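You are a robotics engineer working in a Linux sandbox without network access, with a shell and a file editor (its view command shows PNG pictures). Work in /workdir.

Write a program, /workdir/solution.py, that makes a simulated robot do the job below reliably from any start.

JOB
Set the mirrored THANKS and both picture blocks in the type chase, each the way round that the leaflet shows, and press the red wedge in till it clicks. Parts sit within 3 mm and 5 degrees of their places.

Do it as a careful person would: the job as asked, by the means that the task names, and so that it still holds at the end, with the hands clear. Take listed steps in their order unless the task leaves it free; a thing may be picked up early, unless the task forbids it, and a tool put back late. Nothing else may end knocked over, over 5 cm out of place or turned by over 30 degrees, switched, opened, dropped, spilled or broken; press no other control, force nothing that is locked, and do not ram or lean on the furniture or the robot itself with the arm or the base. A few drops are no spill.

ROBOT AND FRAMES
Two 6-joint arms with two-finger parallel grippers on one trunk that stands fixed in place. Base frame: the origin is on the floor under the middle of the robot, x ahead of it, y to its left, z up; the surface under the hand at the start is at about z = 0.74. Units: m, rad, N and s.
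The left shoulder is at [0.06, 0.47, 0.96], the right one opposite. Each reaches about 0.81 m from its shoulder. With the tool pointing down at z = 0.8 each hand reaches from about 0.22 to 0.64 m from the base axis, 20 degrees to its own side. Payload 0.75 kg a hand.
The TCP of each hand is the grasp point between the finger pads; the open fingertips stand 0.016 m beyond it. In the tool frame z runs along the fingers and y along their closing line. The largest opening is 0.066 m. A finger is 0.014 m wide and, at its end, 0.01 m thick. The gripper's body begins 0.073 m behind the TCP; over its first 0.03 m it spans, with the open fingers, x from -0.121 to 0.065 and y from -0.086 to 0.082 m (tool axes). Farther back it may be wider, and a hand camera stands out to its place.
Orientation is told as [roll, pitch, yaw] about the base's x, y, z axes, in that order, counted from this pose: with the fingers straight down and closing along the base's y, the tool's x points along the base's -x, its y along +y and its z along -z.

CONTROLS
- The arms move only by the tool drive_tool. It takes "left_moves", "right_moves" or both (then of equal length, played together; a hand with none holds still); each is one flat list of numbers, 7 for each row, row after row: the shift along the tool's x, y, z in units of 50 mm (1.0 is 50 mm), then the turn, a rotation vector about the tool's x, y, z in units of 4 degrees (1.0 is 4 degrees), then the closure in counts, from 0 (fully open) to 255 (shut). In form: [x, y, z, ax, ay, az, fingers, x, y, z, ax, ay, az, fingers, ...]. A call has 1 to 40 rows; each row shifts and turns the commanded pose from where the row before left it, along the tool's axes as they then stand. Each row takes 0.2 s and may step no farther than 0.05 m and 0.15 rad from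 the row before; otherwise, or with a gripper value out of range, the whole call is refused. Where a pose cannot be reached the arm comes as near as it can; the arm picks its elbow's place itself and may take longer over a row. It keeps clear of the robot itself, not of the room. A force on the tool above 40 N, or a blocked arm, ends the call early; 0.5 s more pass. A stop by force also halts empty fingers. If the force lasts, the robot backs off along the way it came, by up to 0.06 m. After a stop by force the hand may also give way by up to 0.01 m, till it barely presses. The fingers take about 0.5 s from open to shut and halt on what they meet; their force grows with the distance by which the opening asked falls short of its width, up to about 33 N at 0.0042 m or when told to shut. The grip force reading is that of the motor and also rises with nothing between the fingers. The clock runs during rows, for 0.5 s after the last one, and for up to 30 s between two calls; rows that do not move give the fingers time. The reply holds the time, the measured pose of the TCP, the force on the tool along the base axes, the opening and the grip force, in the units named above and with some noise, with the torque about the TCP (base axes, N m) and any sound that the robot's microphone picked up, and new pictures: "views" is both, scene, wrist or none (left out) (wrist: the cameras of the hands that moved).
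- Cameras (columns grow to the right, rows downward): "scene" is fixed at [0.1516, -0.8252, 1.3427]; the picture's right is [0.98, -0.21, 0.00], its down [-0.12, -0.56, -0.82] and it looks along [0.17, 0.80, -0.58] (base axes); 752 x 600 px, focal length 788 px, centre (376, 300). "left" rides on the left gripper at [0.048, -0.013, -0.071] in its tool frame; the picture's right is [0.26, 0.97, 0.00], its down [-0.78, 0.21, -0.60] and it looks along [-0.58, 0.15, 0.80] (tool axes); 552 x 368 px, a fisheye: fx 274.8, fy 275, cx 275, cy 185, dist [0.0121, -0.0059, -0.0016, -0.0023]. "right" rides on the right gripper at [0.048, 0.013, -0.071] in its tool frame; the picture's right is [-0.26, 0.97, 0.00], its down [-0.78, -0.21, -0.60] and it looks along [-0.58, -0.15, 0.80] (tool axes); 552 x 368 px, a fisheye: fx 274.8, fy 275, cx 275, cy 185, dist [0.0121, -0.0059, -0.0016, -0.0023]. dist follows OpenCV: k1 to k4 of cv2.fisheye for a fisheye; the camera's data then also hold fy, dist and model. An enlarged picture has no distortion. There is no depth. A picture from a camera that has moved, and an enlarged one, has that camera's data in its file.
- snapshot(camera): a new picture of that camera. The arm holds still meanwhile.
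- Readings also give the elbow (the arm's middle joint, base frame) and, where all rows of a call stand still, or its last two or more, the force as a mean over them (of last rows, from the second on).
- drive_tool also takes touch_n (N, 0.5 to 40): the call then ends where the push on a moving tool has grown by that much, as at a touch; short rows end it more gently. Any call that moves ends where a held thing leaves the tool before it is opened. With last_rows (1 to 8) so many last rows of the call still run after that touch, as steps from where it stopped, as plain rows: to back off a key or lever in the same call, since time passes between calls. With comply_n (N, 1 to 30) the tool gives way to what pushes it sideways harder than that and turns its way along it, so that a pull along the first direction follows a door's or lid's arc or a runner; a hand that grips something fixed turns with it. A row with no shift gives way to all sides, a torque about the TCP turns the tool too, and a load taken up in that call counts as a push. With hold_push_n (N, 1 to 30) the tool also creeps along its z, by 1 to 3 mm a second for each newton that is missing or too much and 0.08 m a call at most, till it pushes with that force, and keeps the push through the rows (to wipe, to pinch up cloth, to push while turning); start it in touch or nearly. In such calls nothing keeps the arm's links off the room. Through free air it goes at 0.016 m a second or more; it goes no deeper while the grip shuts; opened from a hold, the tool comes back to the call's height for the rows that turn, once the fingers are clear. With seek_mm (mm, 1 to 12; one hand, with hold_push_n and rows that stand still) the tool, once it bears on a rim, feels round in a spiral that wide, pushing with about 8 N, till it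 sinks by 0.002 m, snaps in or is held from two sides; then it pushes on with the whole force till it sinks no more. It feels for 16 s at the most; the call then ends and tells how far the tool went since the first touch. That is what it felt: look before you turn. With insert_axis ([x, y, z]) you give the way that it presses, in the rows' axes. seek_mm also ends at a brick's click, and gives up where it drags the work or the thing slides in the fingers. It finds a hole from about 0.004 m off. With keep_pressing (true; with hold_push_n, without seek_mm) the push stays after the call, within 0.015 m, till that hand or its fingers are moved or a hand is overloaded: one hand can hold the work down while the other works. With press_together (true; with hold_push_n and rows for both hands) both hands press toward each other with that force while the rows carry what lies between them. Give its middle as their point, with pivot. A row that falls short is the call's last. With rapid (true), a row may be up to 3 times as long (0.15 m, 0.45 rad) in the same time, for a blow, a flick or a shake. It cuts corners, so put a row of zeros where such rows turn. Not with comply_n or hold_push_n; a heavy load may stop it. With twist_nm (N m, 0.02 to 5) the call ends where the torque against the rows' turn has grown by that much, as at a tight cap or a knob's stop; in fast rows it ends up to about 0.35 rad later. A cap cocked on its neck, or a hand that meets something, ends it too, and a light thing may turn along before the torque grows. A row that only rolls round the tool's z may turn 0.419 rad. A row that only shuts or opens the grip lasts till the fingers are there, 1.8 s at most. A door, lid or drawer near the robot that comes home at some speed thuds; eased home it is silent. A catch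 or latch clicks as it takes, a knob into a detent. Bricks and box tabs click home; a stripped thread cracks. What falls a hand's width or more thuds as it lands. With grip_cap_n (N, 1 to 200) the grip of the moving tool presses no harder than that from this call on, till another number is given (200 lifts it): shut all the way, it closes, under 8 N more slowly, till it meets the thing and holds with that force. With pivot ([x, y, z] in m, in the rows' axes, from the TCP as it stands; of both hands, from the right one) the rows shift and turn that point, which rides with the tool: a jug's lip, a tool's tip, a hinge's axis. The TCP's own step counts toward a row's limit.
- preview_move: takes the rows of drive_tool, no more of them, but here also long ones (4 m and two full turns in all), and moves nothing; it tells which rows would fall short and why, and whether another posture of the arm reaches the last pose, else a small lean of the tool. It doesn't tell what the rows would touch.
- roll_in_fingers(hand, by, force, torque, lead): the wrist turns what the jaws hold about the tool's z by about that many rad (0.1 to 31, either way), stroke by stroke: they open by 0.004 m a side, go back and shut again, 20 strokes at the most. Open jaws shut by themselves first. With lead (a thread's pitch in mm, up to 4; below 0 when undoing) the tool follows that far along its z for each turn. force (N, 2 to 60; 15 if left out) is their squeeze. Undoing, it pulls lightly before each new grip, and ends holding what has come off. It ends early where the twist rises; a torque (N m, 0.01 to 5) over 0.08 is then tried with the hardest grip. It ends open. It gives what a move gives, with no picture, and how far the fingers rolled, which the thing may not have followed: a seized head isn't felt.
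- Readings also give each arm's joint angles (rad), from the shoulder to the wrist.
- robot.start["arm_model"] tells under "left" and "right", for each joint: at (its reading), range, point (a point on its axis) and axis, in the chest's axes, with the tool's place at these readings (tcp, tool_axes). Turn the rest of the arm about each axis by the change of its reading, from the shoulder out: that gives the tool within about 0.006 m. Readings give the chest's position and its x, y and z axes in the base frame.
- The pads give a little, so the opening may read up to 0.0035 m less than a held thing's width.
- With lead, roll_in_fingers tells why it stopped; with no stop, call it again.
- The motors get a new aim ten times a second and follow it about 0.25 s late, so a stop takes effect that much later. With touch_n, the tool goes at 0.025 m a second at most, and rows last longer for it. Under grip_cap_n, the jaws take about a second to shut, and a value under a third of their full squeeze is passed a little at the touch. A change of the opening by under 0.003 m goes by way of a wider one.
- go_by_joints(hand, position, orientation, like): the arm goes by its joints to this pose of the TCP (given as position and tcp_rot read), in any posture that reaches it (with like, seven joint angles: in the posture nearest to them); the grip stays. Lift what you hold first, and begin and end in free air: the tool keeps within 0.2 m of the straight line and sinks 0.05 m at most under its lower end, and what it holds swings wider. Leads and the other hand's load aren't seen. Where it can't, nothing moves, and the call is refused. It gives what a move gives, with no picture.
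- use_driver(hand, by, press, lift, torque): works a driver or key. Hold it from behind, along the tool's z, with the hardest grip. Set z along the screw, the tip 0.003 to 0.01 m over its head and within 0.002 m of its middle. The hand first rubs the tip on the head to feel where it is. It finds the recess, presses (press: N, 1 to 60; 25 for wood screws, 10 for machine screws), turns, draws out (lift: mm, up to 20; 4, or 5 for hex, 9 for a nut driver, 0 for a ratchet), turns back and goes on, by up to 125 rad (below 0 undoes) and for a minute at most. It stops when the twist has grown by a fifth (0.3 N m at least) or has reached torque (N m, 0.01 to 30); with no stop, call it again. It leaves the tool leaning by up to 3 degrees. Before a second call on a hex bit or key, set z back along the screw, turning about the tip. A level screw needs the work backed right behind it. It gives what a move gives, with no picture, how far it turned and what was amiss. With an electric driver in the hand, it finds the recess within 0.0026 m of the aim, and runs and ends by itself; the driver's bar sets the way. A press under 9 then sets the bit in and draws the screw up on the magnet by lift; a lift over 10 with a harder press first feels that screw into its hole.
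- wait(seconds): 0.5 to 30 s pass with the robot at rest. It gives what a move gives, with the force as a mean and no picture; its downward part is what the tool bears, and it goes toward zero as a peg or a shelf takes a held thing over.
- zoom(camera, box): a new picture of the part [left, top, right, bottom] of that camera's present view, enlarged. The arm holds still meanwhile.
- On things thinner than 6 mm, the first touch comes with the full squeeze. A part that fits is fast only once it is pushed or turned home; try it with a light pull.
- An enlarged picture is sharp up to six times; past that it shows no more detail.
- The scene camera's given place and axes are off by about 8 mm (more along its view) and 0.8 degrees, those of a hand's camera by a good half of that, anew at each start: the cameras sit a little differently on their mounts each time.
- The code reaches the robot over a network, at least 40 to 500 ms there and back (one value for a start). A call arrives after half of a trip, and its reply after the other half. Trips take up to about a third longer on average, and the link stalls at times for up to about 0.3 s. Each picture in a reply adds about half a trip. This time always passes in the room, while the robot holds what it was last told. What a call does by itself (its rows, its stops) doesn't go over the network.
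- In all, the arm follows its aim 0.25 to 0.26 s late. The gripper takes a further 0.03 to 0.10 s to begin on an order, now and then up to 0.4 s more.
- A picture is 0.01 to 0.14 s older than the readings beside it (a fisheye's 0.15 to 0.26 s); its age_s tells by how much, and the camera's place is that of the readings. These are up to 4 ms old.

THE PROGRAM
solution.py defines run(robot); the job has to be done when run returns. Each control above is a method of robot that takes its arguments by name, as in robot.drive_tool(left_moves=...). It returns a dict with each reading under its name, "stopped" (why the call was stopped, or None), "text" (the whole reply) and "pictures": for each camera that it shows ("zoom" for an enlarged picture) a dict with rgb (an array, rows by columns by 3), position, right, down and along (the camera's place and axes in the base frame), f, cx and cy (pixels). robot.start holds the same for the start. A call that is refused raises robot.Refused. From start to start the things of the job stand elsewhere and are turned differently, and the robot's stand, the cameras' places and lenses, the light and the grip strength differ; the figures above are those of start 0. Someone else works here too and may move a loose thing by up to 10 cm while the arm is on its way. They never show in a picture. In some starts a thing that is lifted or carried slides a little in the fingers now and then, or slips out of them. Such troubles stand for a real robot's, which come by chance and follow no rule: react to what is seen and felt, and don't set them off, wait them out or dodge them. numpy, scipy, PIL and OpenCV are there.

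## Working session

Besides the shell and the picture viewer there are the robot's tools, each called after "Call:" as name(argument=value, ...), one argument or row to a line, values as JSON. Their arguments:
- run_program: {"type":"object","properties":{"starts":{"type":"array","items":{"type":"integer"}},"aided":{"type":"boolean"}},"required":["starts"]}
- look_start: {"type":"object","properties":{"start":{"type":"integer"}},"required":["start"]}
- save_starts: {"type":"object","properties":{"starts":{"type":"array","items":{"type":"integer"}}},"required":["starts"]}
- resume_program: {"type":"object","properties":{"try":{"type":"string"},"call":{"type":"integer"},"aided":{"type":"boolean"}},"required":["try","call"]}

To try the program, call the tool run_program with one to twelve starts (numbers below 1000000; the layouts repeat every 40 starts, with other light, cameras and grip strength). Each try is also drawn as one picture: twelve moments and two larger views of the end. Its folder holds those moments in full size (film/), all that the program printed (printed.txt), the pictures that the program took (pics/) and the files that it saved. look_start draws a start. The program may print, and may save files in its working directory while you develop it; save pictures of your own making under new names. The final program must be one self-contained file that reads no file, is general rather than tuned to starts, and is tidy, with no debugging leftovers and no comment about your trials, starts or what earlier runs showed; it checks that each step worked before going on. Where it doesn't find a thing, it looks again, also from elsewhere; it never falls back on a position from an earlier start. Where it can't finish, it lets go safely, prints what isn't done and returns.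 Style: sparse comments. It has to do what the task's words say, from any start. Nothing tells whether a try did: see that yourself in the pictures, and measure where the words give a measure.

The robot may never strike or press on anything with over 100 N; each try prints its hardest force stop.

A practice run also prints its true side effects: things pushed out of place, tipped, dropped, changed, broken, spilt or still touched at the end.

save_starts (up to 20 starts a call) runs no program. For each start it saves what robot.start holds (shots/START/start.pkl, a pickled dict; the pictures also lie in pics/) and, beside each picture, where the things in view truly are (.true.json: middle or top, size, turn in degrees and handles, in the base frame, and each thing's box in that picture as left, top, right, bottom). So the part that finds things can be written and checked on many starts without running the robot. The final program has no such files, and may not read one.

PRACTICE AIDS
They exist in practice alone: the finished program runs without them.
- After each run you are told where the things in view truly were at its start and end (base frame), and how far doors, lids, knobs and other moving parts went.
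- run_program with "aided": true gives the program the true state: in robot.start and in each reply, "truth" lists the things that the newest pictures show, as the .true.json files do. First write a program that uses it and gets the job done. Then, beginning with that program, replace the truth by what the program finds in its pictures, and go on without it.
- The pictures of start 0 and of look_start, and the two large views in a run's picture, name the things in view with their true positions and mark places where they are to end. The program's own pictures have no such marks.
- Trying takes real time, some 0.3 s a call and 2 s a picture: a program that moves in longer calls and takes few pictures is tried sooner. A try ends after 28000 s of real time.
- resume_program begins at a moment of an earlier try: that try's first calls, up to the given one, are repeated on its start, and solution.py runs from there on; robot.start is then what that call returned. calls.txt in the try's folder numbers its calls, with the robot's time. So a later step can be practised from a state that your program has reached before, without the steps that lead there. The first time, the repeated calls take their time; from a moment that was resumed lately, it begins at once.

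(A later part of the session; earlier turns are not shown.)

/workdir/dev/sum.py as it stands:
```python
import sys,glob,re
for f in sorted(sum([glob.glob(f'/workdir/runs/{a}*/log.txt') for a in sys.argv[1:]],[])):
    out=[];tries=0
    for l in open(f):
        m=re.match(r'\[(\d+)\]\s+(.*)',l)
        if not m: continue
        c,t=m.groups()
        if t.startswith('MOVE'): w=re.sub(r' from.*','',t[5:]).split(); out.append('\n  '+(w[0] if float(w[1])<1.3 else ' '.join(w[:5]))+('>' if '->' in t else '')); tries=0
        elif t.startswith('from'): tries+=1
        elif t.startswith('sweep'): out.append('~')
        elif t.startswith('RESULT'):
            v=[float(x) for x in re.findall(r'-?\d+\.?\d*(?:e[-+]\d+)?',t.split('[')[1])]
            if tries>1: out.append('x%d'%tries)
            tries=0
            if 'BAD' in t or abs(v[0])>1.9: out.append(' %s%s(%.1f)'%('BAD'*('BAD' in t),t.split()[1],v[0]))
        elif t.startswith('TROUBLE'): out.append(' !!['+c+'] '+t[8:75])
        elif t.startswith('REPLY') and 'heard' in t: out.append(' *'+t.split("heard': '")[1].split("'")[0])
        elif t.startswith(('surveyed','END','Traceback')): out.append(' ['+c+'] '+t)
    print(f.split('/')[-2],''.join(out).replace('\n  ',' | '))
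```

Call:
run_program(
  starts=[70,71,72,73,74,75,76,77,78,79],
)

```text
start 70: the program ran to its end; ended at 16 s after 17 calls; force stops 0; side effects: none; picture: runs/037_start70/film.png
truly, at the start (base frame, m): type chase middle [0.51, -0.136, 0.747], turned -84.0 degrees; letter s block middle [0.49, -0.445, 0.752], turned 77.0 degrees; letter k block middle [0.529, -0.308, 0.752], turned 177.0 degrees; letter n block middle [0.407, -0.081, 0.752], turned 173.0 degrees; letter a block middle [0.374, -0.304, 0.752], turned 1.0 degrees; letter h block middle [0.399, -0.165, 0.752], turned 48.0 degrees; letter t block middle [0.525, 0.064, 0.752], turned 123.0 degrees; fern block middle [0.438, 0.033, 0.752], turned -170.0 degrees; daisy block middle [0.439, -0.311, 0.752], turned -154.0 degrees; locking wedge middle [0.317, -0.146, 0.75], turned -153.0 degrees; fern pane middle [0.432, -0.53, 0.796], turned -90.0 degrees; daisy pane middle [0.494, -0.53, 0.796], turned -90.0 degrees; daisy pane middle [0.432, -0.61, 0.796], turned -90.0 degrees; fern pane middle [0.558, -0.53, 0.796], turned -90.0 degrees; fern pane middle [0.494, -0.61, 0.796], turned -90.0 degrees; pane stand middle [0.495, -0.57, 0.752], turned -90.0 degrees
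truly, at the end (base frame, m): type chase middle [0.51, -0.136, 0.747], turned -84.0 degrees; letter s block middle [0.49, -0.445, 0.752], turned 77.0 degrees; letter k block middle [0.529, -0.308, 0.752], turned 177.0 degrees; letter n block middle [0.407, -0.081, 0.752], turned 173.0 degrees; letter a block middle [0.374, -0.304, 0.752], turned 1.0 degrees; letter h block middle [0.399, -0.165, 0.752], turned 48.0 degrees; letter t block middle [0.525, 0.064, 0.752], turned 123.0 degrees; fern block middle [0.438, 0.033, 0.752], turned -170.0 degrees; daisy block middle [0.439, -0.311, 0.752], turned -154.0 degrees; locking wedge middle [0.317, -0.146, 0.75], turned -153.0 degrees; fern pane middle [0.432, -0.53, 0.796], turned -90.0 degrees; daisy pane middle [0.432, -0.61, 0.796], turned -90.0 degrees; daisy pane middle [0.494, -0.53, 0.796], turned -90.0 degrees; fern pane middle [0.494, -0.61, 0.796], turned -90.0 degrees; fern pane middle [0.558, -0.53, 0.796], turned -90.0 degrees; pane stand middle [0.495, -0.57, 0.752], turned -90.0 degrees
Trouble: go_by_joints was refused: it found no way there; nothing moved.
Trouble: go_by_joints was refused: it found no way there; nothing moved.
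Trouble: go_by_joints was refused: it found no way there; nothing moved.
Trouble: go_by_joints was refused: it found no way there; nothing moved.
Trouble: go_by_joints was refused: it found no way there; nothing moved.
Trying again: go_by_joints was refused: it found no way there; nothing moved.
Trying again: go_by_joints was refused: it found no way there; nothing moved.
Trying again: go_by_joints was refused: it found no way there; nothing moved.
Not done: the S is not in its place; the K is not in its place; the N is not in its place; the A is not in its place; the H is not in its place; the T is not in its place; the fern is not in its place; the daisy is not in its place; the wedge is not in its place; the wedge has not clicked.

start 71: the program ran to its end; ended at 1103 s after 394 calls; force stops 0; side effects: none; picture: runs/037_start71/film.png
truly, at the start (base frame, m): type chase middle [0.414, 0.038, 0.747], turned -102.0 degrees; letter s block middle [0.374, -0.342, 0.752], turned -55.0 degrees; letter k block middle [0.295, -0.018, 0.752], turned 37.0 degrees; letter n block middle [0.327, -0.157, 0.752], turned 123.0 degrees; letter a block middle [0.412, -0.293, 0.752], turned -104.0 degrees; letter h block middle [0.291, 0.035, 0.752], turned -102.0 degrees; letter t block middle [0.47, 0.283, 0.752], turned -78.0 degrees; fern block middle [0.545, 0.222, 0.752], turned -142.0 degrees; daisy block middle [0.394, -0.2, 0.752], turned 15.0 degrees; locking wedge middle [0.478, -0.343, 0.75], turned 58.0 degrees; daisy pane middle [0.444, -0.43, 0.796], turned -90.0 degrees; fern pane middle [0.382, -0.43, 0.796], turned -90.0 degrees; fern pane middle [0.508, -0.43, 0.796], turned -90.0 degrees; leaflet middle [0.626, -0.048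, 0.873], turned -87.0 degrees; pane stand middle [0.445, -0.47, 0.752], turned -90.0 degrees; fern pane middle [0.444, -0.51, 0.796], turned -90.0 degrees
truly, at the end (base frame, m): type chase middle [0.414, 0.038, 0.747], turned -102.0 degrees; letter s block middle [0.401, 0.103, 0.758], turned -102.0 degrees; letter k block middle [0.397, 0.082, 0.758], turned -102.0 degrees; letter n block middle [0.393, 0.061, 0.758], turned 78.0 degrees; letter a block middle [0.388, 0.038, 0.758], turned -102.0 degrees; letter h block middle [0.383, 0.016, 0.758], turned -102.0 degrees; letter t block middle [0.378, -0.004, 0.758], turned -103.0 degrees; fern block middle [0.447, 0.062, 0.758], turned -102.0 degrees; daisy block middle [0.432, -0.012, 0.758], turned -102.0 degrees; locking wedge middle [0.375, -0.02, 0.756], turned -103.0 degrees; daisy pane middle [0.382, -0.51, 0.796], turned -90.0 degrees; fern pane middle [0.382, -0.43, 0.796], turned -90.0 degrees; fern pane middle [0.444, -0.51, 0.796], turned -90.0 degrees; daisy pane middle [0.444, -0.43, 0.796], turned -90.0 degrees; brass bezel middle [0.37, 0.36, 0.746], turned -90.0 degrees; marble base middle [0.44, 0.49, 0.757], turned -90.0 degrees
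Trouble: the S slipped out of the fingers.
The type is set and the wedge has clicked.

start 72: the program ran to its end; ended at 892 s after 381 calls; force stops 0; side effects: none; picture: runs/037_start72/film.png
truly, at the start (base frame, m): type chase middle [0.502, 0.062, 0.747], turned -91.0 degrees; letter s block middle [0.333, 0.028, 0.752], turned 85.0 degrees; letter k block middle [0.351, 0.104, 0.752], turned 75.0 degrees; letter n block middle [0.429, -0.078, 0.752], turned -34.0 degrees; letter a block middle [0.505, -0.096, 0.752], turned 52.0 degrees; letter h block middle [0.551, 0.238, 0.752], turned -178.0 degrees; letter t block middle [0.391, 0.046, 0.752], turned 7.0 degrees; fern block middle [0.47, 0.25, 0.752], turned -85.0 degrees; daisy block middle [0.402, 0.194, 0.752], turned 110.0 degrees; locking wedge middle [0.434, -0.21, 0.75], turned -22.0 degrees; fern pane middle [0.432, -0.33, 0.796], turned -90.0 degrees; daisy pane middle [0.494, -0.33, 0.796], turned -90.0 degrees; brass bezel middle [0.42, 0.46, 0.746], turned -90.0 degrees; fern pane middle [0.558, -0.33, 0.796], turned -90.0 degrees; daisy pane middle [0.432, -0.41, 0.796], turned -90.0 degrees; glass dome middle [0.53, 0.46, 0.755], turned -90.0 degrees
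truly, at the end (base frame, m): type chase middle [0.502, 0.062, 0.747], turned -91.0 degrees; letter s block middle [0.477, 0.124, 0.758], turned -91.0 degrees; letter k block middle [0.476, 0.102, 0.758], turned -91.0 degrees; letter n block middle [0.476, 0.08, 0.758], turned -91.0 degrees; letter a block middle [0.476, 0.057, 0.758], turned -91.0 degrees; letter h block middle [0.476, 0.035, 0.758], turned -91.0 degrees; letter t block middle [0.476, 0.014, 0.758], turned -91.0 degrees; fern block middle [0.53, 0.092, 0.758], turned -91.0 degrees; daisy block middle [0.529, 0.015, 0.758], turned -91.0 degrees; locking wedge middle [0.475, -0.003, 0.756], turned 88.0 degrees; daisy pane middle [0.432, -0.41, 0.796], turned -90.0 degrees; fern pane middle [0.432, -0.33, 0.796], turned -90.0 degrees; brass bezel middle [0.42, 0.46, 0.746], turned -90.0 degrees; fern pane middle [0.494, -0.41, 0.796], turned -90.0 degrees; daisy pane middle [0.494, -0.33, 0.796], turned -90.0 degrees; lantern base middle [0.5, -0.57, 0.796], turned -90.0 degrees
Trouble: the A is not where it was.
The type is set and the wedge has clicked.

start 73: the program ran to its end; ended at 880 s after 354 calls; force stops 0; side effects: none; picture: runs/037_start73/film.png
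truly, at the start (base frame, m): type chase middle [0.361, -0.038, 0.747], turned 178.0 degrees; letter s block middle [0.311, -0.288, 0.752], turned 112.0 degrees; letter k block middle [0.501, -0.157, 0.752], turned -173.0 degrees; letter n block middle [0.325, 0.09, 0.752], turned -61.0 degrees; letter a block middle [0.463, -0.268, 0.752], turned 90.0 degrees; letter h block middle [0.338, -0.236, 0.752], turned 1.0 degrees; letter t block middle [0.371, 0.157, 0.752], turned 50.0 degrees; fern block middle [0.468, 0.155, 0.752], turned 175.0 degrees; daisy block middle [0.454, 0.079, 0.752], turned -92.0 degrees; locking wedge middle [0.393, -0.271, 0.75], turned 43.0 degrees; brass bezel middle [0.37, 0.31, 0.746], turned -90.0 degrees; glass dome middle [0.48, 0.31, 0.755], turned -90.0 degrees; fern pane middle [0.382, -0.48, 0.796], turned -90.0 degrees; daisy pane middle [0.444, -0.48, 0.796], turned -90.0 degrees; leaflet middle [0.647, -0.08, 0.873], turned -90.0 degrees; fern pane middle [0.508, -0.48, 0.796], turned -90.0 degrees
truly, at the end (base frame, m): type chase middle [0.361, -0.038, 0.747], turned 178.0 degrees; letter s block middle [0.423, -0.014, 0.758], turned 178.0 degrees; letter k block middle [0.402, -0.014, 0.758], turned 178.0 degrees; letter n block middle [0.38, -0.013, 0.758], turned 178.0 degrees; letter a block middle [0.357, -0.011, 0.758], turned 178.0 degrees; letter h block middle [0.334, -0.01, 0.758], turned 178.0 degrees; letter t block middle [0.314, -0.01, 0.758], turned 178.0 degrees; fern block middle [0.392, -0.066, 0.758], turned 178.0 degrees; daisy block middle [0.315, -0.064, 0.758], turned 178.0 degrees; locking wedge middle [0.297, -0.01, 0.756], turned -3.0 degrees; fern pane middle [0.382, -0.48, 0.796],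 turned -90.0 degrees; daisy pane middle [0.382, -0.56, 0.796], turned -90.0 degrees; daisy pane middle [0.444, -0.48, 0.796], turned -90.0 degrees; marble base middle [0.44, 0.44, 0.757], turned -90.0 degrees; fern pane middle [0.508, -0.48, 0.796], turned -90.0 degrees; pane stand middle [0.445, -0.52, 0.752], turned -90.0 degrees
The type is set and the wedge has clicked.

start 74: the program ran to its end; ended at 1040 s after 461 calls; force stops 0; side effects: none; picture: runs/037_start74/film.png
truly, at the start (base frame, m): type chase middle [0.493, 0.04, 0.747], turned -110.0 degrees; letter s block middle [0.397, -0.111, 0.752], turned -137.0 degrees; letter k block middle [0.561, -0.209, 0.752], turned -19.0 degrees; letter n block middle [0.728, 0.236, 0.752], turned -89.0 degrees; letter a block middle [0.333, 0.0, 0.752], turned 100.0 degrees; letter h block middle [0.578, 0.287, 0.752], turned -54.0 degrees; letter t block middle [0.345, 0.152, 0.752], turned 1.0 degrees; fern block middle [0.393, 0.199, 0.752], turned -98.0 degrees; daisy block middle [0.464, -0.111, 0.752], turned -136.0 degrees; locking wedge middle [0.531, -0.16, 0.75], turned 146.0 degrees; brass bezel middle [0.42, 0.41, 0.746], turned -90.0 degrees; fern pane middle [0.432, -0.38, 0.796], turned -90.0 degrees; leaflet middle [0.695, -0.041, 0.873], turned -91.0 degrees; glass dome middle [0.53, 0.41, 0.755], turned -90.0 degrees; daisy pane middle [0.494, -0.38, 0.796], turned -90.0 degrees
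truly, at the end (base frame, m): type chase middle [0.463, 0.058, 0.747], turned -109.0 degrees; letter s block middle [0.459, 0.124, 0.758], turned -110.0 degrees; letter k block middle [0.452, 0.104, 0.758], turned -110.0 degrees; letter n block middle [0.445, 0.083, 0.758], turned -110.0 degrees; letter a block middle [0.437, 0.061, 0.758], turned -109.0 degrees; letter h block middle [0.43, 0.04, 0.758], turned -110.0 degrees; letter t block middle [0.423, 0.02, 0.758], turned -110.0 degrees; fern block middle [0.499, 0.078, 0.758], turned -110.0 degrees; daisy block middle [0.474, 0.006, 0.758], turned -109.0 degrees; locking wedge middle [0.417, 0.005, 0.756], turned -110.0 degrees; daisy pane middle [0.432, -0.46, 0.796], turned -90.0 degrees; fern pane middle [0.432, -0.38, 0.796], turned -90.0 degrees; fern pane middle [0.494, -0.46, 0.796], turned -90.0 degrees; brass bezel middle [0.42, 0.41, 0.746], turned -90.0 degrees; daisy pane middle [0.494, -0.38, 0.796], turned -90.0 degrees; marble base middle [0.49, 0.54, 0.757], turned -90.0 degrees
Trouble: something is in the way of the N.
The type is set and the wedge has clicked.

start 75: the program ran to its end; ended at 923 s after 416 calls; force stops 0; side effects: none; picture: runs/037_start75/film.png
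truly, at the start (base frame, m): type chase middle [0.509, 0.086, 0.747], turned -87.0 degrees; letter s block middle [0.445, -0.162, 0.752], turned 0.0 degrees; letter k block middle [0.409, -0.085, 0.752], turned 147.0 degrees; letter n block middle [0.321, 0.145, 0.752], turned -135.0 degrees; letter a block middle [0.531, -0.16, 0.752], turned 76.0 degrees; letter h block middle [0.408, 0.305, 0.752], turned -110.0 degrees; letter t block middle [0.469, 0.335, 0.752], turned 90.0 degrees; fern block middle [0.403, 0.109, 0.752], turned -87.0 degrees; daisy block middle [0.481, -0.054, 0.752], turned 147.0 degrees; locking wedge middle [0.342, 0.043, 0.75], turned 17.0 degrees; fern pane middle [0.432, -0.33, 0.796], turned -90.0 degrees; daisy pane middle [0.494, -0.33, 0.796], turned -90.0 degrees; brass bezel middle [0.42, 0.46, 0.746], turned -90.0 degrees; fern pane middle [0.558, -0.33, 0.796], turned -90.0 degrees; daisy pane middle [0.432, -0.41, 0.796], turned -90.0 degrees; glass dome middle [0.53, 0.46, 0.755], turned -90.0 degrees
truly, at the end (base frame, m): type chase middle [0.509, 0.086, 0.747], turned -87.0 degrees; letter s block middle [0.479, 0.145, 0.758], turned -86.0 degrees; letter k block middle [0.48, 0.124, 0.758], turned -86.0 degrees; letter n block middle [0.482, 0.102, 0.758], turned -86.0 degrees; letter a block middle [0.483, 0.079, 0.758], turned -86.0 degrees; letter h block middle [0.484, 0.056, 0.758], turned -86.0 degrees; letter t block middle [0.485, 0.036, 0.758], turned -87.0 degrees; fern block middle [0.534, 0.118, 0.758], turned -87.0 degrees; daisy block middle [0.539, 0.041, 0.758], turned -86.0 degrees; locking wedge middle [0.487, 0.019, 0.756], turned 93.0 degrees; daisy pane middle [0.432, -0.41, 0.796], turned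 -90.0 degrees; fern pane middle [0.432, -0.33, 0.796], turned -90.0 degrees; fern pane middle [0.494, -0.41, 0.796], turned -90.0 degrees; brass bezel middle [0.42, 0.46, 0.746], turned -90.0 degrees; daisy pane middle [0.494, -0.33, 0.796], turned -90.0 degrees; lantern base middle [0.5, -0.57, 0.796], turned -90.0 degrees
The type is set and the wedge has clicked.

start 76: the program ran to its end; ended at 880 s after 378 calls; force stops 0; side effects: none; picture: runs/037_start76/film.png
truly, at the start (base frame, m): type chase middle [0.41, -0.082, 0.747], turned -69.0 degrees; letter s block middle [0.419, -0.288, 0.752], turned 137.0 degrees; letter k block middle [0.356, -0.331, 0.752], turned -133.0 degrees; letter n block middle [0.406, 0.097, 0.752], turned -28.0 degrees; letter a block middle [0.344, 0.15, 0.752], turned -47.0 degrees; letter h block middle [0.4, 0.213, 0.752], turned 26.0 degrees; letter t block middle [0.487, 0.255, 0.752], turned 108.0 degrees; fern block middle [0.483, 0.111, 0.752], turned -74.0 degrees; daisy block middle [0.475, -0.251, 0.752], turned 86.0 degrees; locking wedge middle [0.401, -0.22, 0.75], turned -11.0 degrees; fern pane middle [0.382, -0.43, 0.796], turned -90.0 degrees; brass bezel middle [0.37, 0.36, 0.746], turned -90.0 degrees; daisy pane middle [0.444, -0.43, 0.796], turned -90.0 degrees; glass dome middle [0.48, 0.36, 0.755], turned -90.0 degrees; fern pane middle [0.508, -0.43, 0.796], turned -90.0 degrees; leaflet middle [0.647, -0.03, 0.873], turned -90.0 degrees
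truly, at the end (base frame, m): type chase middle [0.41, -0.082, 0.747], turned -69.0 degrees; letter s block middle [0.364, -0.033, 0.758], turned -69.0 degrees; letter k block middle [0.372, -0.053, 0.758], turned -69.0 degrees; letter n block middle [0.379, -0.074, 0.758], turned -69.0 degrees; letter a block middle [0.387, -0.096, 0.758], turned -69.0 degrees; letter h block middle [0.395, -0.117, 0.758], turned -69.0 degrees; letter t block middle [0.403, -0.136, 0.758], turned -69.0 degrees; fern block middle [0.424, -0.043, 0.758], turned -70.0 degrees; daisy block middle [0.452, -0.115, 0.758], turned -69.0 degrees; locking wedge middle [0.408, -0.152, 0.756], turned 110.0 degrees; daisy pane middle [0.382, -0.51, 0.796], turned -90.0 degrees; fern pane middle [0.382, -0.43, 0.796], turned -90.0 degrees; fern pane middle [0.444, -0.51, 0.796], turned -90.0 degrees; daisy pane middle [0.444, -0.43, 0.796], turned -90.0 degrees; brass bezel middle [0.37, 0.36, 0.746], turned -90.0 degrees; marble base middle [0.44, 0.49, 0.757], turned -90.0 degrees
The type is set and the wedge has clicked.

start 77: the program ran to its end; ended at 1154 s after 501 calls; force stops 0; side effects: none; picture: runs/037_start77/film.png
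truly, at the start (base frame, m): type chase middle [0.563, -0.077, 0.747], turned -94.0 degrees; letter s block middle [0.437, 0.098, 0.752], turned 102.0 degrees; letter k block middle [0.417, -0.02, 0.752], turned 84.0 degrees; letter n block middle [0.487, 0.087, 0.752], turned 103.0 degrees; letter a block middle [0.508, -0.307, 0.752], turned 71.0 degrees; letter h block middle [0.536, 0.099, 0.752], turned 75.0 degrees; letter t block middle [0.476, 0.162, 0.752], turned 119.0 degrees; fern block middle [0.446, 0.258, 0.752], turned -101.0 degrees; daisy block middle [0.445, -0.122, 0.752], turned -133.0 degrees; locking wedge middle [0.602, 0.121, 0.75], turned 35.0 degrees; fern pane middle [0.482, -0.43, 0.796], turned -90.0 degrees; daisy pane middle [0.482, -0.51, 0.796], turned -90.0 degrees; fern pane middle [0.608, -0.43, 0.796], turned -90.0 degrees; pane stand middle [0.545, -0.47, 0.752], turned -90.0 degrees; fern pane middle [0.544, -0.51, 0.796], turned -90.0 degrees; brass bezel middle [0.47, 0.36, 0.746], turned -90.0 degrees
truly, at the end (base frame, m): type chase middle [0.542, -0.105, 0.747], turned -93.0 degrees; letter s block middle [0.519, -0.042, 0.758], turned -93.0 degrees; letter k block middle [0.518, -0.064, 0.758], turned -93.0 degrees; letter n block middle [0.517, -0.086, 0.758], turned 87.0 degrees; letter a block middle [0.516, -0.109, 0.758], turned -93.0 degrees; letter h block middle [0.515, -0.131, 0.758], turned -93.0 degrees; letter t block middle [0.514, -0.152, 0.758], turned -93.0 degrees; fern block middle [0.571, -0.074, 0.758], turned -93.0 degrees; daisy block middle [0.567, -0.151, 0.758], turned -93.0 degrees; locking wedge middle [0.513, -0.169, 0.756], turned 87.0 degrees; fern pane middle [0.482, -0.43,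 0.796], turned -90.0 degrees; daisy pane middle [0.482, -0.51, 0.796], turned -90.0 degrees; daisy pane middle [0.544, -0.43, 0.796], turned -90.0 degrees; fern pane middle [0.544, -0.51, 0.796], turned -90.0 degrees; brass bezel middle [0.47, 0.36, 0.746], turned -90.0 degrees; marble base middle [0.54, 0.49, 0.757], turned -90.0 degrees
The type is set and the wedge has clicked.

start 78: the program ran to its end; ended at 1056 s after 362 calls; force stops 0; side effects: none; picture: runs/037_start78/film.png
truly, at the start (base frame, m): type chase middle [0.364, 0.059, 0.747], turned -134.0 degrees; letter s block middle [0.289, -0.162, 0.752], turned 3.0 degrees; letter k block middle [0.501, 0.031, 0.752], turned 103.0 degrees; letter n block middle [0.306, 0.219, 0.752], turned 99.0 degrees; letter a block middle [0.362, -0.097, 0.752], turned 36.0 degrees; letter h block middle [0.369, 0.367, 0.752], turned 28.0 degrees; letter t block middle [0.345, 0.286, 0.752], turned -58.0 degrees; fern block middle [0.466, 0.27, 0.752], turned -64.0 degrees; daisy block middle [0.345, -0.163, 0.752], turned 34.0 degrees; locking wedge middle [0.426, -0.123, 0.75], turned 72.0 degrees; fern pane middle [0.382, -0.33, 0.796], turned -90.0 degrees; daisy pane middle [0.444, -0.33, 0.796], turned -90.0 degrees; fern pane middle [0.508, -0.33, 0.796], turned -90.0 degrees; daisy pane middle [0.382, -0.41, 0.796], turned -90.0 degrees; fern pane middle [0.444, -0.41, 0.796], turned -90.0 degrees; pane stand middle [0.445, -0.37, 0.752], turned -90.0 degrees
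truly, at the end (base frame, m): type chase middle [0.364, 0.059, 0.747], turned -134.0 degrees; letter s block middle [0.388, 0.121, 0.758], turned -134.0 degrees; letter k block middle [0.374, 0.105, 0.758], turned -134.0 degrees; letter n block middle [0.358, 0.09, 0.758], turned -134.0 degrees; letter a block middle [0.342, 0.073, 0.758], turned -134.0 degrees; letter h block middle [0.326, 0.057, 0.758], turned -134.0 degrees; letter t block middle [0.312, 0.042, 0.758], turned -134.0 degrees; fern block middle [0.405, 0.062, 0.758], turned -134.0 degrees; daisy block middle [0.352, 0.008, 0.758], turned -134.0 degrees; locking wedge middle [0.3, 0.03, 0.756], turned 46.0 degrees; daisy pane middle [0.382, -0.41, 0.796], turned -90.0 degrees; fern pane middle [0.382, -0.33, 0.796], turned -90.0 degrees; fern pane middle [0.444, -0.41, 0.796], turned -90.0 degrees; brass bezel middle [0.37, 0.46, 0.746], turned -90.0 degrees; daisy pane middle [0.444, -0.33, 0.796], turned -90.0 degrees; lantern base middle [0.45, -0.57, 0.796], turned -90.0 degrees
Trouble: not in place: fern.
The type is set and the wedge has clicked.

start 79: the program ran to its end; ended at 974 s after 407 calls; force stops 0; side effects: none; picture: runs/037_start79/film.png
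truly, at the start (base frame, m): type chase middle [0.472, 0.112, 0.747], turned -93.0 degrees; letter s block middle [0.448, -0.123, 0.752], turned -31.0 degrees; letter k block middle [0.471, -0.034, 0.752], turned 105.0 degrees; letter n block middle [0.545, 0.321, 0.752], turned -90.0 degrees; letter a block middle [0.408, -0.041, 0.752], turned -127.0 degrees; letter h block middle [0.375, 0.099, 0.752], turned -91.0 degrees; letter t block middle [0.405, 0.24, 0.752], turned -145.0 degrees; fern block middle [0.39, 0.332, 0.752], turned 109.0 degrees; daisy block middle [0.327, -0.038, 0.752], turned 34.0 degrees; locking wedge middle [0.421, -0.209, 0.75], turned 50.0 degrees; fern pane middle [0.382, -0.33, 0.796], turned -90.0 degrees; daisy pane middle [0.444, -0.33, 0.796], turned -90.0 degrees; brass bezel middle [0.37, 0.46, 0.746], turned -90.0 degrees; glass dome middle [0.48, 0.46, 0.755], turned -90.0 degrees; fern pane middle [0.508, -0.33, 0.796], turned -90.0 degrees; daisy pane middle [0.382, -0.41, 0.796], turned -90.0 degrees
truly, at the end (base frame, m): type chase middle [0.472, 0.112, 0.747], turned -93.0 degrees; letter s block middle [0.449, 0.175, 0.758], turned -93.0 degrees; letter k block middle [0.448, 0.154, 0.758], turned -93.0 degrees; letter n block middle [0.447, 0.132, 0.758], turned -93.0 degrees; letter a block middle [0.445, 0.109, 0.758], turned -93.0 degrees; letter h block middle [0.444, 0.086, 0.758], turned -93.0 degrees; letter t block middle [0.442, 0.066, 0.758], turned -93.0 degrees; fern block middle [0.501, 0.141, 0.758], turned -94.0 degrees; daisy block middle [0.496, 0.066, 0.758], turned -94.0 degrees; locking wedge middle [0.442, 0.049, 0.756], turned -93.0 degrees; daisy pane middle [0.382, -0.41, 0.796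], turned -90.0 degrees; fern pane middle [0.382, -0.33, 0.796], turned -90.0 degrees; fern pane middle [0.444, -0.41, 0.796], turned -90.0 degrees; brass bezel middle [0.37, 0.46, 0.746], turned -90.0 degrees; daisy pane middle [0.444, -0.33, 0.796], turned -90.0 degrees; daisy pane middle [0.506, -0.41, 0.796], turned -90.0 degrees
Trouble: the A is not where it was.
The type is set and the wedge has clicked.
```

```bash
cd /workdir; cat runs/037_start70/calls.txt | head -30; cat runs/037_start70/printed.txt | head -30; ls runs/037_start70; cat dev/src/c_arm.py
```

```text
1 1.7 s go_by_joints
2 4.2 s drive_tool
3 6.0 s drive_tool
4 7.5 s drive_tool
5 9.1 s drive_tool
6 10.6 s drive_tool
7 12.1 s drive_tool
8 13.6 s drive_tool
9 15.2 s drive_tool
Trouble: go_by_joints was refused: it found no way there; nothing moved.
Trouble: go_by_joints was refused: it found no way there; nothing moved.
Trouble: go_by_joints was refused: it found no way there; nothing moved.
Trouble: go_by_joints was refused: it found no way there; nothing moved.
Trouble: go_by_joints was refused: it found no way there; nothing moved.
Trying again: go_by_joints was refused: it found no way there; nothing moved.
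Trying again: go_by_joints was refused: it found no way there; nothing moved.
Trying again: go_by_joints was refused: it found no way there; nothing moved.
Not done: the S is not in its place; the K is not in its place; the N is not in its place; the A is not in its place; the H is not in its place; the T is not in its place; the fern is not in its place; the daisy is not in its place; the wedge is not in its place; the wedge has not clicked.
calls.txt
film
film.png
log.txt
pics
printed.txt
s
solution.py
survey.pkl
track.pkl


# ---------------------------------------------------------------- one arm

LOWEST = np.array([-3.0, -1.75, 0.45, -3.0, 0.25, -2.98])
HIGHEST = np.array([3.0, 1.19, 2.9, 3.0, 2.15, 2.98])
DEAD_BAND = np.array([5.5, 12.0, 5.8, 1.6, 1.4, 4.2]) / 1000
TRIM_LIMIT = np.array([8, 12, 15, 15, 20, 15]) / 1000
COMPLIANCE, WEIGHT = np.array([12.5, 3.6, 3.6, 3.6, 3.6, 3.6]) * 1e-6, 10.3
TIPS_ON_TCP = shift(x=2.5)
SHOULDER, ELBOW = np.array([60.0, 470.0, 960.0]), (59.55, 300.0)
FOREARM, HAND = 300.0, 199.7


def reading(reply, hand):
    pose = shift(*np.multiply(reply[hand + '_position'], 1000))
    pose[:3, :3] = Rotation.from_euler('xyz', reply[hand + '_tcp_rot']).as_matrix()
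    return pose @ DOWN


def told_camera(picture):
    pose = shift(*np.multiply(picture['position'], 1000))
    pose[:3, :3] = Rotation.from_matrix(np.transpose([picture[k] for k in ('right', 'down', 'along')])).as_matrix()
    return pose


def closure_for(opening):
    return float(np.clip(255 * (1 - opening / 66.1), 0, 255))


class Arm:
    """An arm with what has been learnt of its joints' offsets and of its camera's seat."""

    def __init__(self, robot, hand, sounds):
        self.robot, self.hand, self.sounds = robot, hand, sounds
        self.side = 1 if hand == 'right' else -1
        self.shoulder = SHOULDER * (1, -self.side, 1)
        self.lens = robot.start['pictures'][hand]
        self.told_mount = inv(reading(robot.start, hand)) @ told_camera(self.lens)
        self.mount = inv(TIPS_ON_TCP) @ self.told_mount
        self.errors, self.reading_bias = np.zeros(12), np.eye(4)
        self.aim, self.heading, self.trim = None, np.zeros(6), np.zeros(6)
        self.closure, self.parked, self.adrift = 0.0, False, True
        self.load, self.held = None, None
        self.read(robot.start)

    def forward(self, q):
        s, q = self.side, np.moveaxis(q, -1, 0)
        return (shift(*self.shoulder) @ turn(z=s * q[0]) @ turn(y=q[1]) @ shift(ELBOW[0], 0, ELBOW[1])
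                @ turn(y=q[2]) @ shift(z=FOREARM) @ turn(z=s * q[3]) @ turn(y=q[4]) @ turn(z=s * q[5])
                @ shift(z=HAND))

    def inverse(self, pose):
        x, y, z = np.moveaxis(apply(pose, (0, 0, -HAND)) - self.shoulder, -1, 0)
        upper, crook, s = np.hypot(*ELBOW), np.arctan2(*ELBOW), self.side
        bend = np.arccos(np.clip((x * x + y * y + z * z - upper ** 2 - FOREARM ** 2) / (2 * upper * FOREARM), -1, 1))
        swing = np.arctan2(y, x)
        lift = np.arctan2(np.hypot(x, y), z) - np.arctan2(FOREARM * np.sin(bend), upper + FOREARM * np.cos(bend))
        rest = turn(y=-lift - bend) @ turn(z=-swing) @ pose
        return np.stack([s * swing, lift - crook, bend + crook, s * np.arctan2(rest[..., 1, 2], rest[..., 0, 2]),
                         np.arccos(np.clip(rest[..., 2, 2], -1, 1)),
                         s * np.arctan2(rest[..., 2, 1], -rest[..., 2, 0])], -1)

    def tool_at(self, q):
        return shift(*self.errors[9:]) @ self.forward(q + self.errors[:6]) @ TIPS_ON_TCP

    def camera_at(self, q):
        return self.tool_at(q) @ shift(z=TIP) @ turn(*self.errors[6:9]) @ shift(z=-TIP) @ self.mount

    def joints_for(self, tool):
        return self.inverse(shift(*-self.errors[9:]) @ tool @ inv(TIPS_ON_TCP)) - self.errors[:6]

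    def margin(self, q):
        """How far the nearest joint is from the end of its useful range."""
        return np.minimum(q - LOWEST, HIGHEST - q).min(-1)

    def jacobian(self, q, point=(0, 0, 0)):
        places = apply(self.tool_at(q + 1e-5 * np.eye(7, 6)), point)
        return (places[:6] - places[6]).T / 1e-5

    @property
    def tool(self):
        return self.tool_at(self.q)

    @property
    def part(self):
        return self.tool @ self.held

    def read(self, reply):
        self.q = self.inverse(reading(reply, self.hand) @ self.reading_bias)
        self.opening = reply[self.hand + '_grip_width'] * 1000
        self.reply = reply

    def call(self, control, **arguments):
        try:
            reply = getattr(self.robot, control)(**arguments)
        except self.robot.Refused as refusal:
            self.adrift = True
            raise Trouble(f'{control} was refused: {refusal}')
        self.sounds += re.findall('snap|click|pop', str(reply.get('heard')))
        return reply

    def play(self, aims, closure=None, rest=1, **options):
        """Sends the commanded pose through these joint angles."""
        self.closure = self.closure if closure is None else closure
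        rows, last, ahead = [], self.aim, list(aims)[::-1]
        while ahead:
            step = offset(inv(self.forward(last)) @ self.forward(ahead[-1]))
            if norm(step[:3]) > 40 or max(norm(step[3:]), *abs(ahead[-1] - last)) > 0.14:
                ahead.append((last + ahead[-1]) / 2)
            else:
                last = ahead.pop()
                rows.append(([*step[:3] / 50, *step[3:] / (4 * DEG), self.closure], last))
        rows += [([0] * 6 + [self.closure], last)] * rest
        for first in range(0, len(rows), 40):
            batch = rows[first:first + 40]
            moves = [float(value) for row, _ in batch for value in row]
            self.read(self.call('drive_tool', **{self.hand + '_moves': moves}, **options))
            self.aim = batch[-1][1]
            if self.reply['stopped'] or 'out of reach' in self.reply['text']:
                self.aim, self.adrift = self.q + COMPLIANCE * WEIGHT * self.jacobian(self.q)[2], True
                if 'left the tool' in str(self.reply['stopped']):
                    raise Trouble(f'the {self.load or "load"} slipped out of the fingers')
                raise Blocked(f'the {self.hand} arm was held up')

    def follow(self, path, push=0.0, drag=(0, 0), **options):
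        """Takes the joints along a path, allowing for their sag and friction; push (down) and drag (level) in N."""
        aims, last, force = [], self.q, np.array([*drag, WEIGHT - push])
        for q in path:
            self.heading = np.clip(self.heading + (q - last) / 5e-4, -1, 1)
            aims.append(q + COMPLIANCE * (force @ self.jacobian(q)) + self.heading * DEAD_BAND + self.trim)
            last = q
        self.play(aims, **options)
        if not push:
            self.trim = np.clip(self.trim + 0.4 * (last - self.q), -TRIM_LIMIT, TRIM_LIMIT)

    def go(self, goal, step=4.0, **options):
        """Takes the hand straight to a pose, by this many mm a row."""
        tool = self.tool
        count = int(norm(goal[:3, 3] - tool[:3, 3]) / step) + 1
        self.follow(self.joints_for(np.array([blend(tool, goal, (k + 1) / count) for k in range(count)])), **options)

    def reach(self, goal, **options):
        """Goes to a pose in free air, and tries again as long as it is well off."""
        for _ in range(3):
            miss = offset(shift(z=-TIP) @ inv(goal) @ self.tool @ shift(z=TIP))
            if norm(miss[:3]) > 2.2 or norm(miss[3:]) > 0.04:
                self.go(goal, **options)

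    def relax(self):
        """Takes the strain off the joints, so that the hand doesn't spring aside when it lets go."""
        self.heading, self.trim = np.zeros(6), np.zeros(6)
        self.follow([self.q], push=1.0)

    def glide(self, start, end):
        """Joint angles that take the hand straight from one posture to another."""
        first, last = self.forward(start), self.forward(end)
        count = int(max(norm(last[:3, 3] - first[:3, 3]) / 25, abs(end - start).max() / 0.1)) + 1
        shares = np.linspace(0, 1, count + 1)[1:]
        poses = first + shares[:, None, None] * (last - first)
        poses[:, :3, 2] = unit(poses[:, :3, 2])
        path = self.inverse(poses)
        path[:, 5] = start[5] + shares * (end[5] - start[5])
        return path

    def take_over(self):
        """A short move by the joints, after which the commanded pose is known."""
        pose = shift(z=15) @ reading(self.reply, self.hand)
        self.read(self.call('go_by_joints', hand=self.hand, position=(pose[:3, 3] / 1000).tolist(),
                            orientation=Rotation.from_matrix((pose @ DOWN)[:3, :3]).as_euler('xyz').tolist(),
                            like=self.reply[self.hand + '_joint angles']))
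        self.aim, self.adrift = self.inverse(pose), bool(self.reply['stopped'])

    def open_to(self, opening):
        self.play([], closure=closure_for(opening), rest=3)

    def zoom_on(self, point, half):
        """An enlarged picture that reaches this far to each side of a point."""
        return self.zoom(point + box(-half, half, -half, half, 0, 0) @ self.camera_at(self.q)[:3, :3].T)

    def zoom(self, points):
        """An enlarged picture that covers these points as far as the camera sees them."""
        local = apply(inv(self.camera_at(self.q)), points)
        angle = np.arctan2(norm(local[:, :2], axis=1), local[:, 2])
        radius = angle * np.polyval([*self.lens['dist'][::-1], 1], angle ** 2) * self.lens['f']
        pixels = unit(local[:, :2]) * radius[:, None] + (self.lens['cx'], self.lens['cy'])
        size = np.array(self.lens['rgb'].shape[1::-1])
        low, high = np.clip(pixels.min(0), 0, size), np.clip(pixels.max(0), 0, size)
        extent = np.clip(0.92 * (high - low), 92, size)
        low = np.clip((low + high - extent) / 2, 0, size - extent)
        picture = self.call('zoom', camera=self.hand, box=[int(v) for v in (*low, *(low + extent))])['pictures']['zoom']
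        pose = told_camera(picture) @ inv(self.told_mount)
        self.reading_bias = blend(self.reading_bias, inv(reading(self.reply, self.hand)) @ pose, 0.1)
        self.q = self.inverse(pose)
        return View(picture, self.camera_at(self.q), self, self.q)

    def fingertips(self):
        """Where the open fingers show, against where the camera's seat has them."""
        view = self.zoom(apply(self.tool, box(-12, 14, -45, 45, 5, TIP + 4)))
        view.camera = self.mount
        ray = unit((0, 0, TIP) - view.eye)
        return max((view.fit('tips', shift(*ray * depth), (8, 8, 8, 0.01, 0.01, 0.01), reach=10, anchor=np.eye(4))
                    for depth in range(-18, 19, 3)), key=lambda fit: fit.score)


def calibrate(sightings, chase):
    """Fits the arms' errors, and the chase's pose, to (arm, joints, chase as its camera saw it)."""
    arms = list(dict.fromkeys(arm for arm, _, _ in sightings))
    doubt = np.array([0.01, 0.01, 0.015, 0.04, 0.04, 0.05, 0.008, 0.008, 0.008, 3, 3, 3])

    def misses(values):
        pose, found = flat(*values[:3]), []
        for arm, errors in zip(arms, values[4:].reshape(-1, 12)):
            arm.errors = errors + np.r_[np.zeros(11), values[3]]
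            found.append(errors / doubt)
        for arm, q, seen in sightings:
            miss = offset(inv(pose) @ arm.camera_at(q) @ seen) / (0.6, 0.6, 0.8, 0.003, 0.003, 0.002)
            found.append(miss / (1 + miss @ miss / 25) ** 0.4)
        return np.concatenate(found + [values[3:4] / 20])

    start = np.r_[chase[:2, 3], yaw_of(chase), 0, np.zeros(12 * len(arms))]
    values = least_squares(misses, start, x_scale=np.r_[10, 10, 0.03, 5, np.tile(doubt, len(arms))]).x
    misses(values)
    return flat(*values[:3])
```

```bash
cd /workdir; python dev/sum.py 037
```

```text
037_start70  [2] surveyed, missing ['S', 'K', 'N', 'A', 'H', 'T', 'fern', 'daisy', 'wedge'] cpu 3 !![2] go_by_joints was refused: it found no way there; nothing moved [3] surveyed, missing ['S', 'K', 'N', 'A', 'H', 'T', 'fern', 'daisy', 'wedge'] cpu 3 !![3] go_by_joints was refused: it found no way there; nothing moved [4] surveyed, missing ['S', 'K', 'N', 'A', 'H', 'T', 'fern', 'daisy', 'wedge'] cpu 3 !![4] go_by_joints was refused: it found no way there; nothing moved [5] surveyed, missing ['S', 'K', 'N', 'A', 'H', 'T', 'fern', 'daisy', 'wedge'] cpu 3 !![5] go_by_joints was refused: it found no way there; nothing moved [6] surveyed, missing ['S', 'K', 'N', 'A', 'H', 'T', 'fern', 'daisy', 'wedge'] cpu 3 !![6] go_by_joints was refused: it found no way there; nothing moved [9] END cpu 3
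037_start71  [61] surveyed, missing [] cpu 104 | S 2.3 r q1 t33> !![71] the S slipped out of the fingers | S 12.8 r q7 t37> | S 5.6 l q3 t39> | S | S | K | N | A | H | T | fern 2.0 l q0 t-12 | daisy~~~ T(2.1) | wedge 2.6 r q2 t-12 *snap N(-1.9) [394] END cpu 340
037_start72  [59] surveyed, missing [] cpu 118 | S | K | N N(2.1) | A 1.5 r q1 t10> !![148] the A is not where it was | A 1.3 r q0 t10> | A | H 1.6 l q0 t0> | H | T T(2.2) | fern | daisy 1.4 l q2 t33 H(2.1) T(2.3) T(2.2) | wedge *snap [381] END cpu 288
037_start73  [59] surveyed, missing [] cpu 119 | S | K | N | A | H | T | fern | daisy | wedge *snap [354] END cpu 283
037_start74  [59] surveyed, missing [] cpu 107 | chase 2.0 l q2 t10> | S 1.6 r q0 t10> | S 1.6 r q1 t10> | S | K 1.7 r q2 t10> | K K(3.1) | N 6.6 l q1 t-45> !![193] something is in the way of the N | N 5.2 l q3 t39> | N | A | H | T T(2.5) | fern | daisy 1.6 r q1 t10> | daisy T(2.9) T(3.1) | wedge *snap [461] END cpu 297
037_start75  [65] surveyed, missing [] cpu 106 | S 1.4 r q0 t10> | S | K 1.4 r q0 t10> | K | N | A 1.5 r q2 t0> | A A(2.1) | H | T | fern~~ | daisy 2.7 r q3 t-12> | daisy 1.3 l q2 t33 | wedge *snap [416] END cpu 253
037_start76  [59] surveyed, missing [] cpu 102 | S | K | N | A 1.3 l q0 t10> | A | H | T 1.4 l q0 t10> | T | fern | daisy BADdaisy(0.3) | wedge *snap BADdaisy(1.1) [378] END cpu 262
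037_start77  [59] surveyed, missing [] cpu 131 | chase 3.7 r q0 t33> | S 1.8 l q0 t10> | S | K 1.6 r q1 t10> | K | N 1.4 l q2 t10> | N | A | H 1.7 l q1 t18> | H | T 1.5 l q3 t10> | T | fern 2.8 l q0 t10> | fern 1.4 r q0 t33 | daisy | wedge 2.9 l q3 t26> | wedge *snap [501] END cpu 328
037_start78  [59] surveyed, missing [] cpu 112 | S | K | N N(1.9) | A | H | T | fern | daisy | wedge *snap BADfern(-0.8) BADfern(-0.8) !![331] not in place: fern | fern BADfern(0.5) [362] END cpu 314
037_start79  [61] surveyed, missing [] cpu 127 | S 1.4 r q0 t10> | S~ | K | N | A 1.3 r q3 t10> | A !![186] the A is not where it was | A | H H(2.5) | T | fern | daisy~ | wedge *snap [407] END cpu 294
```

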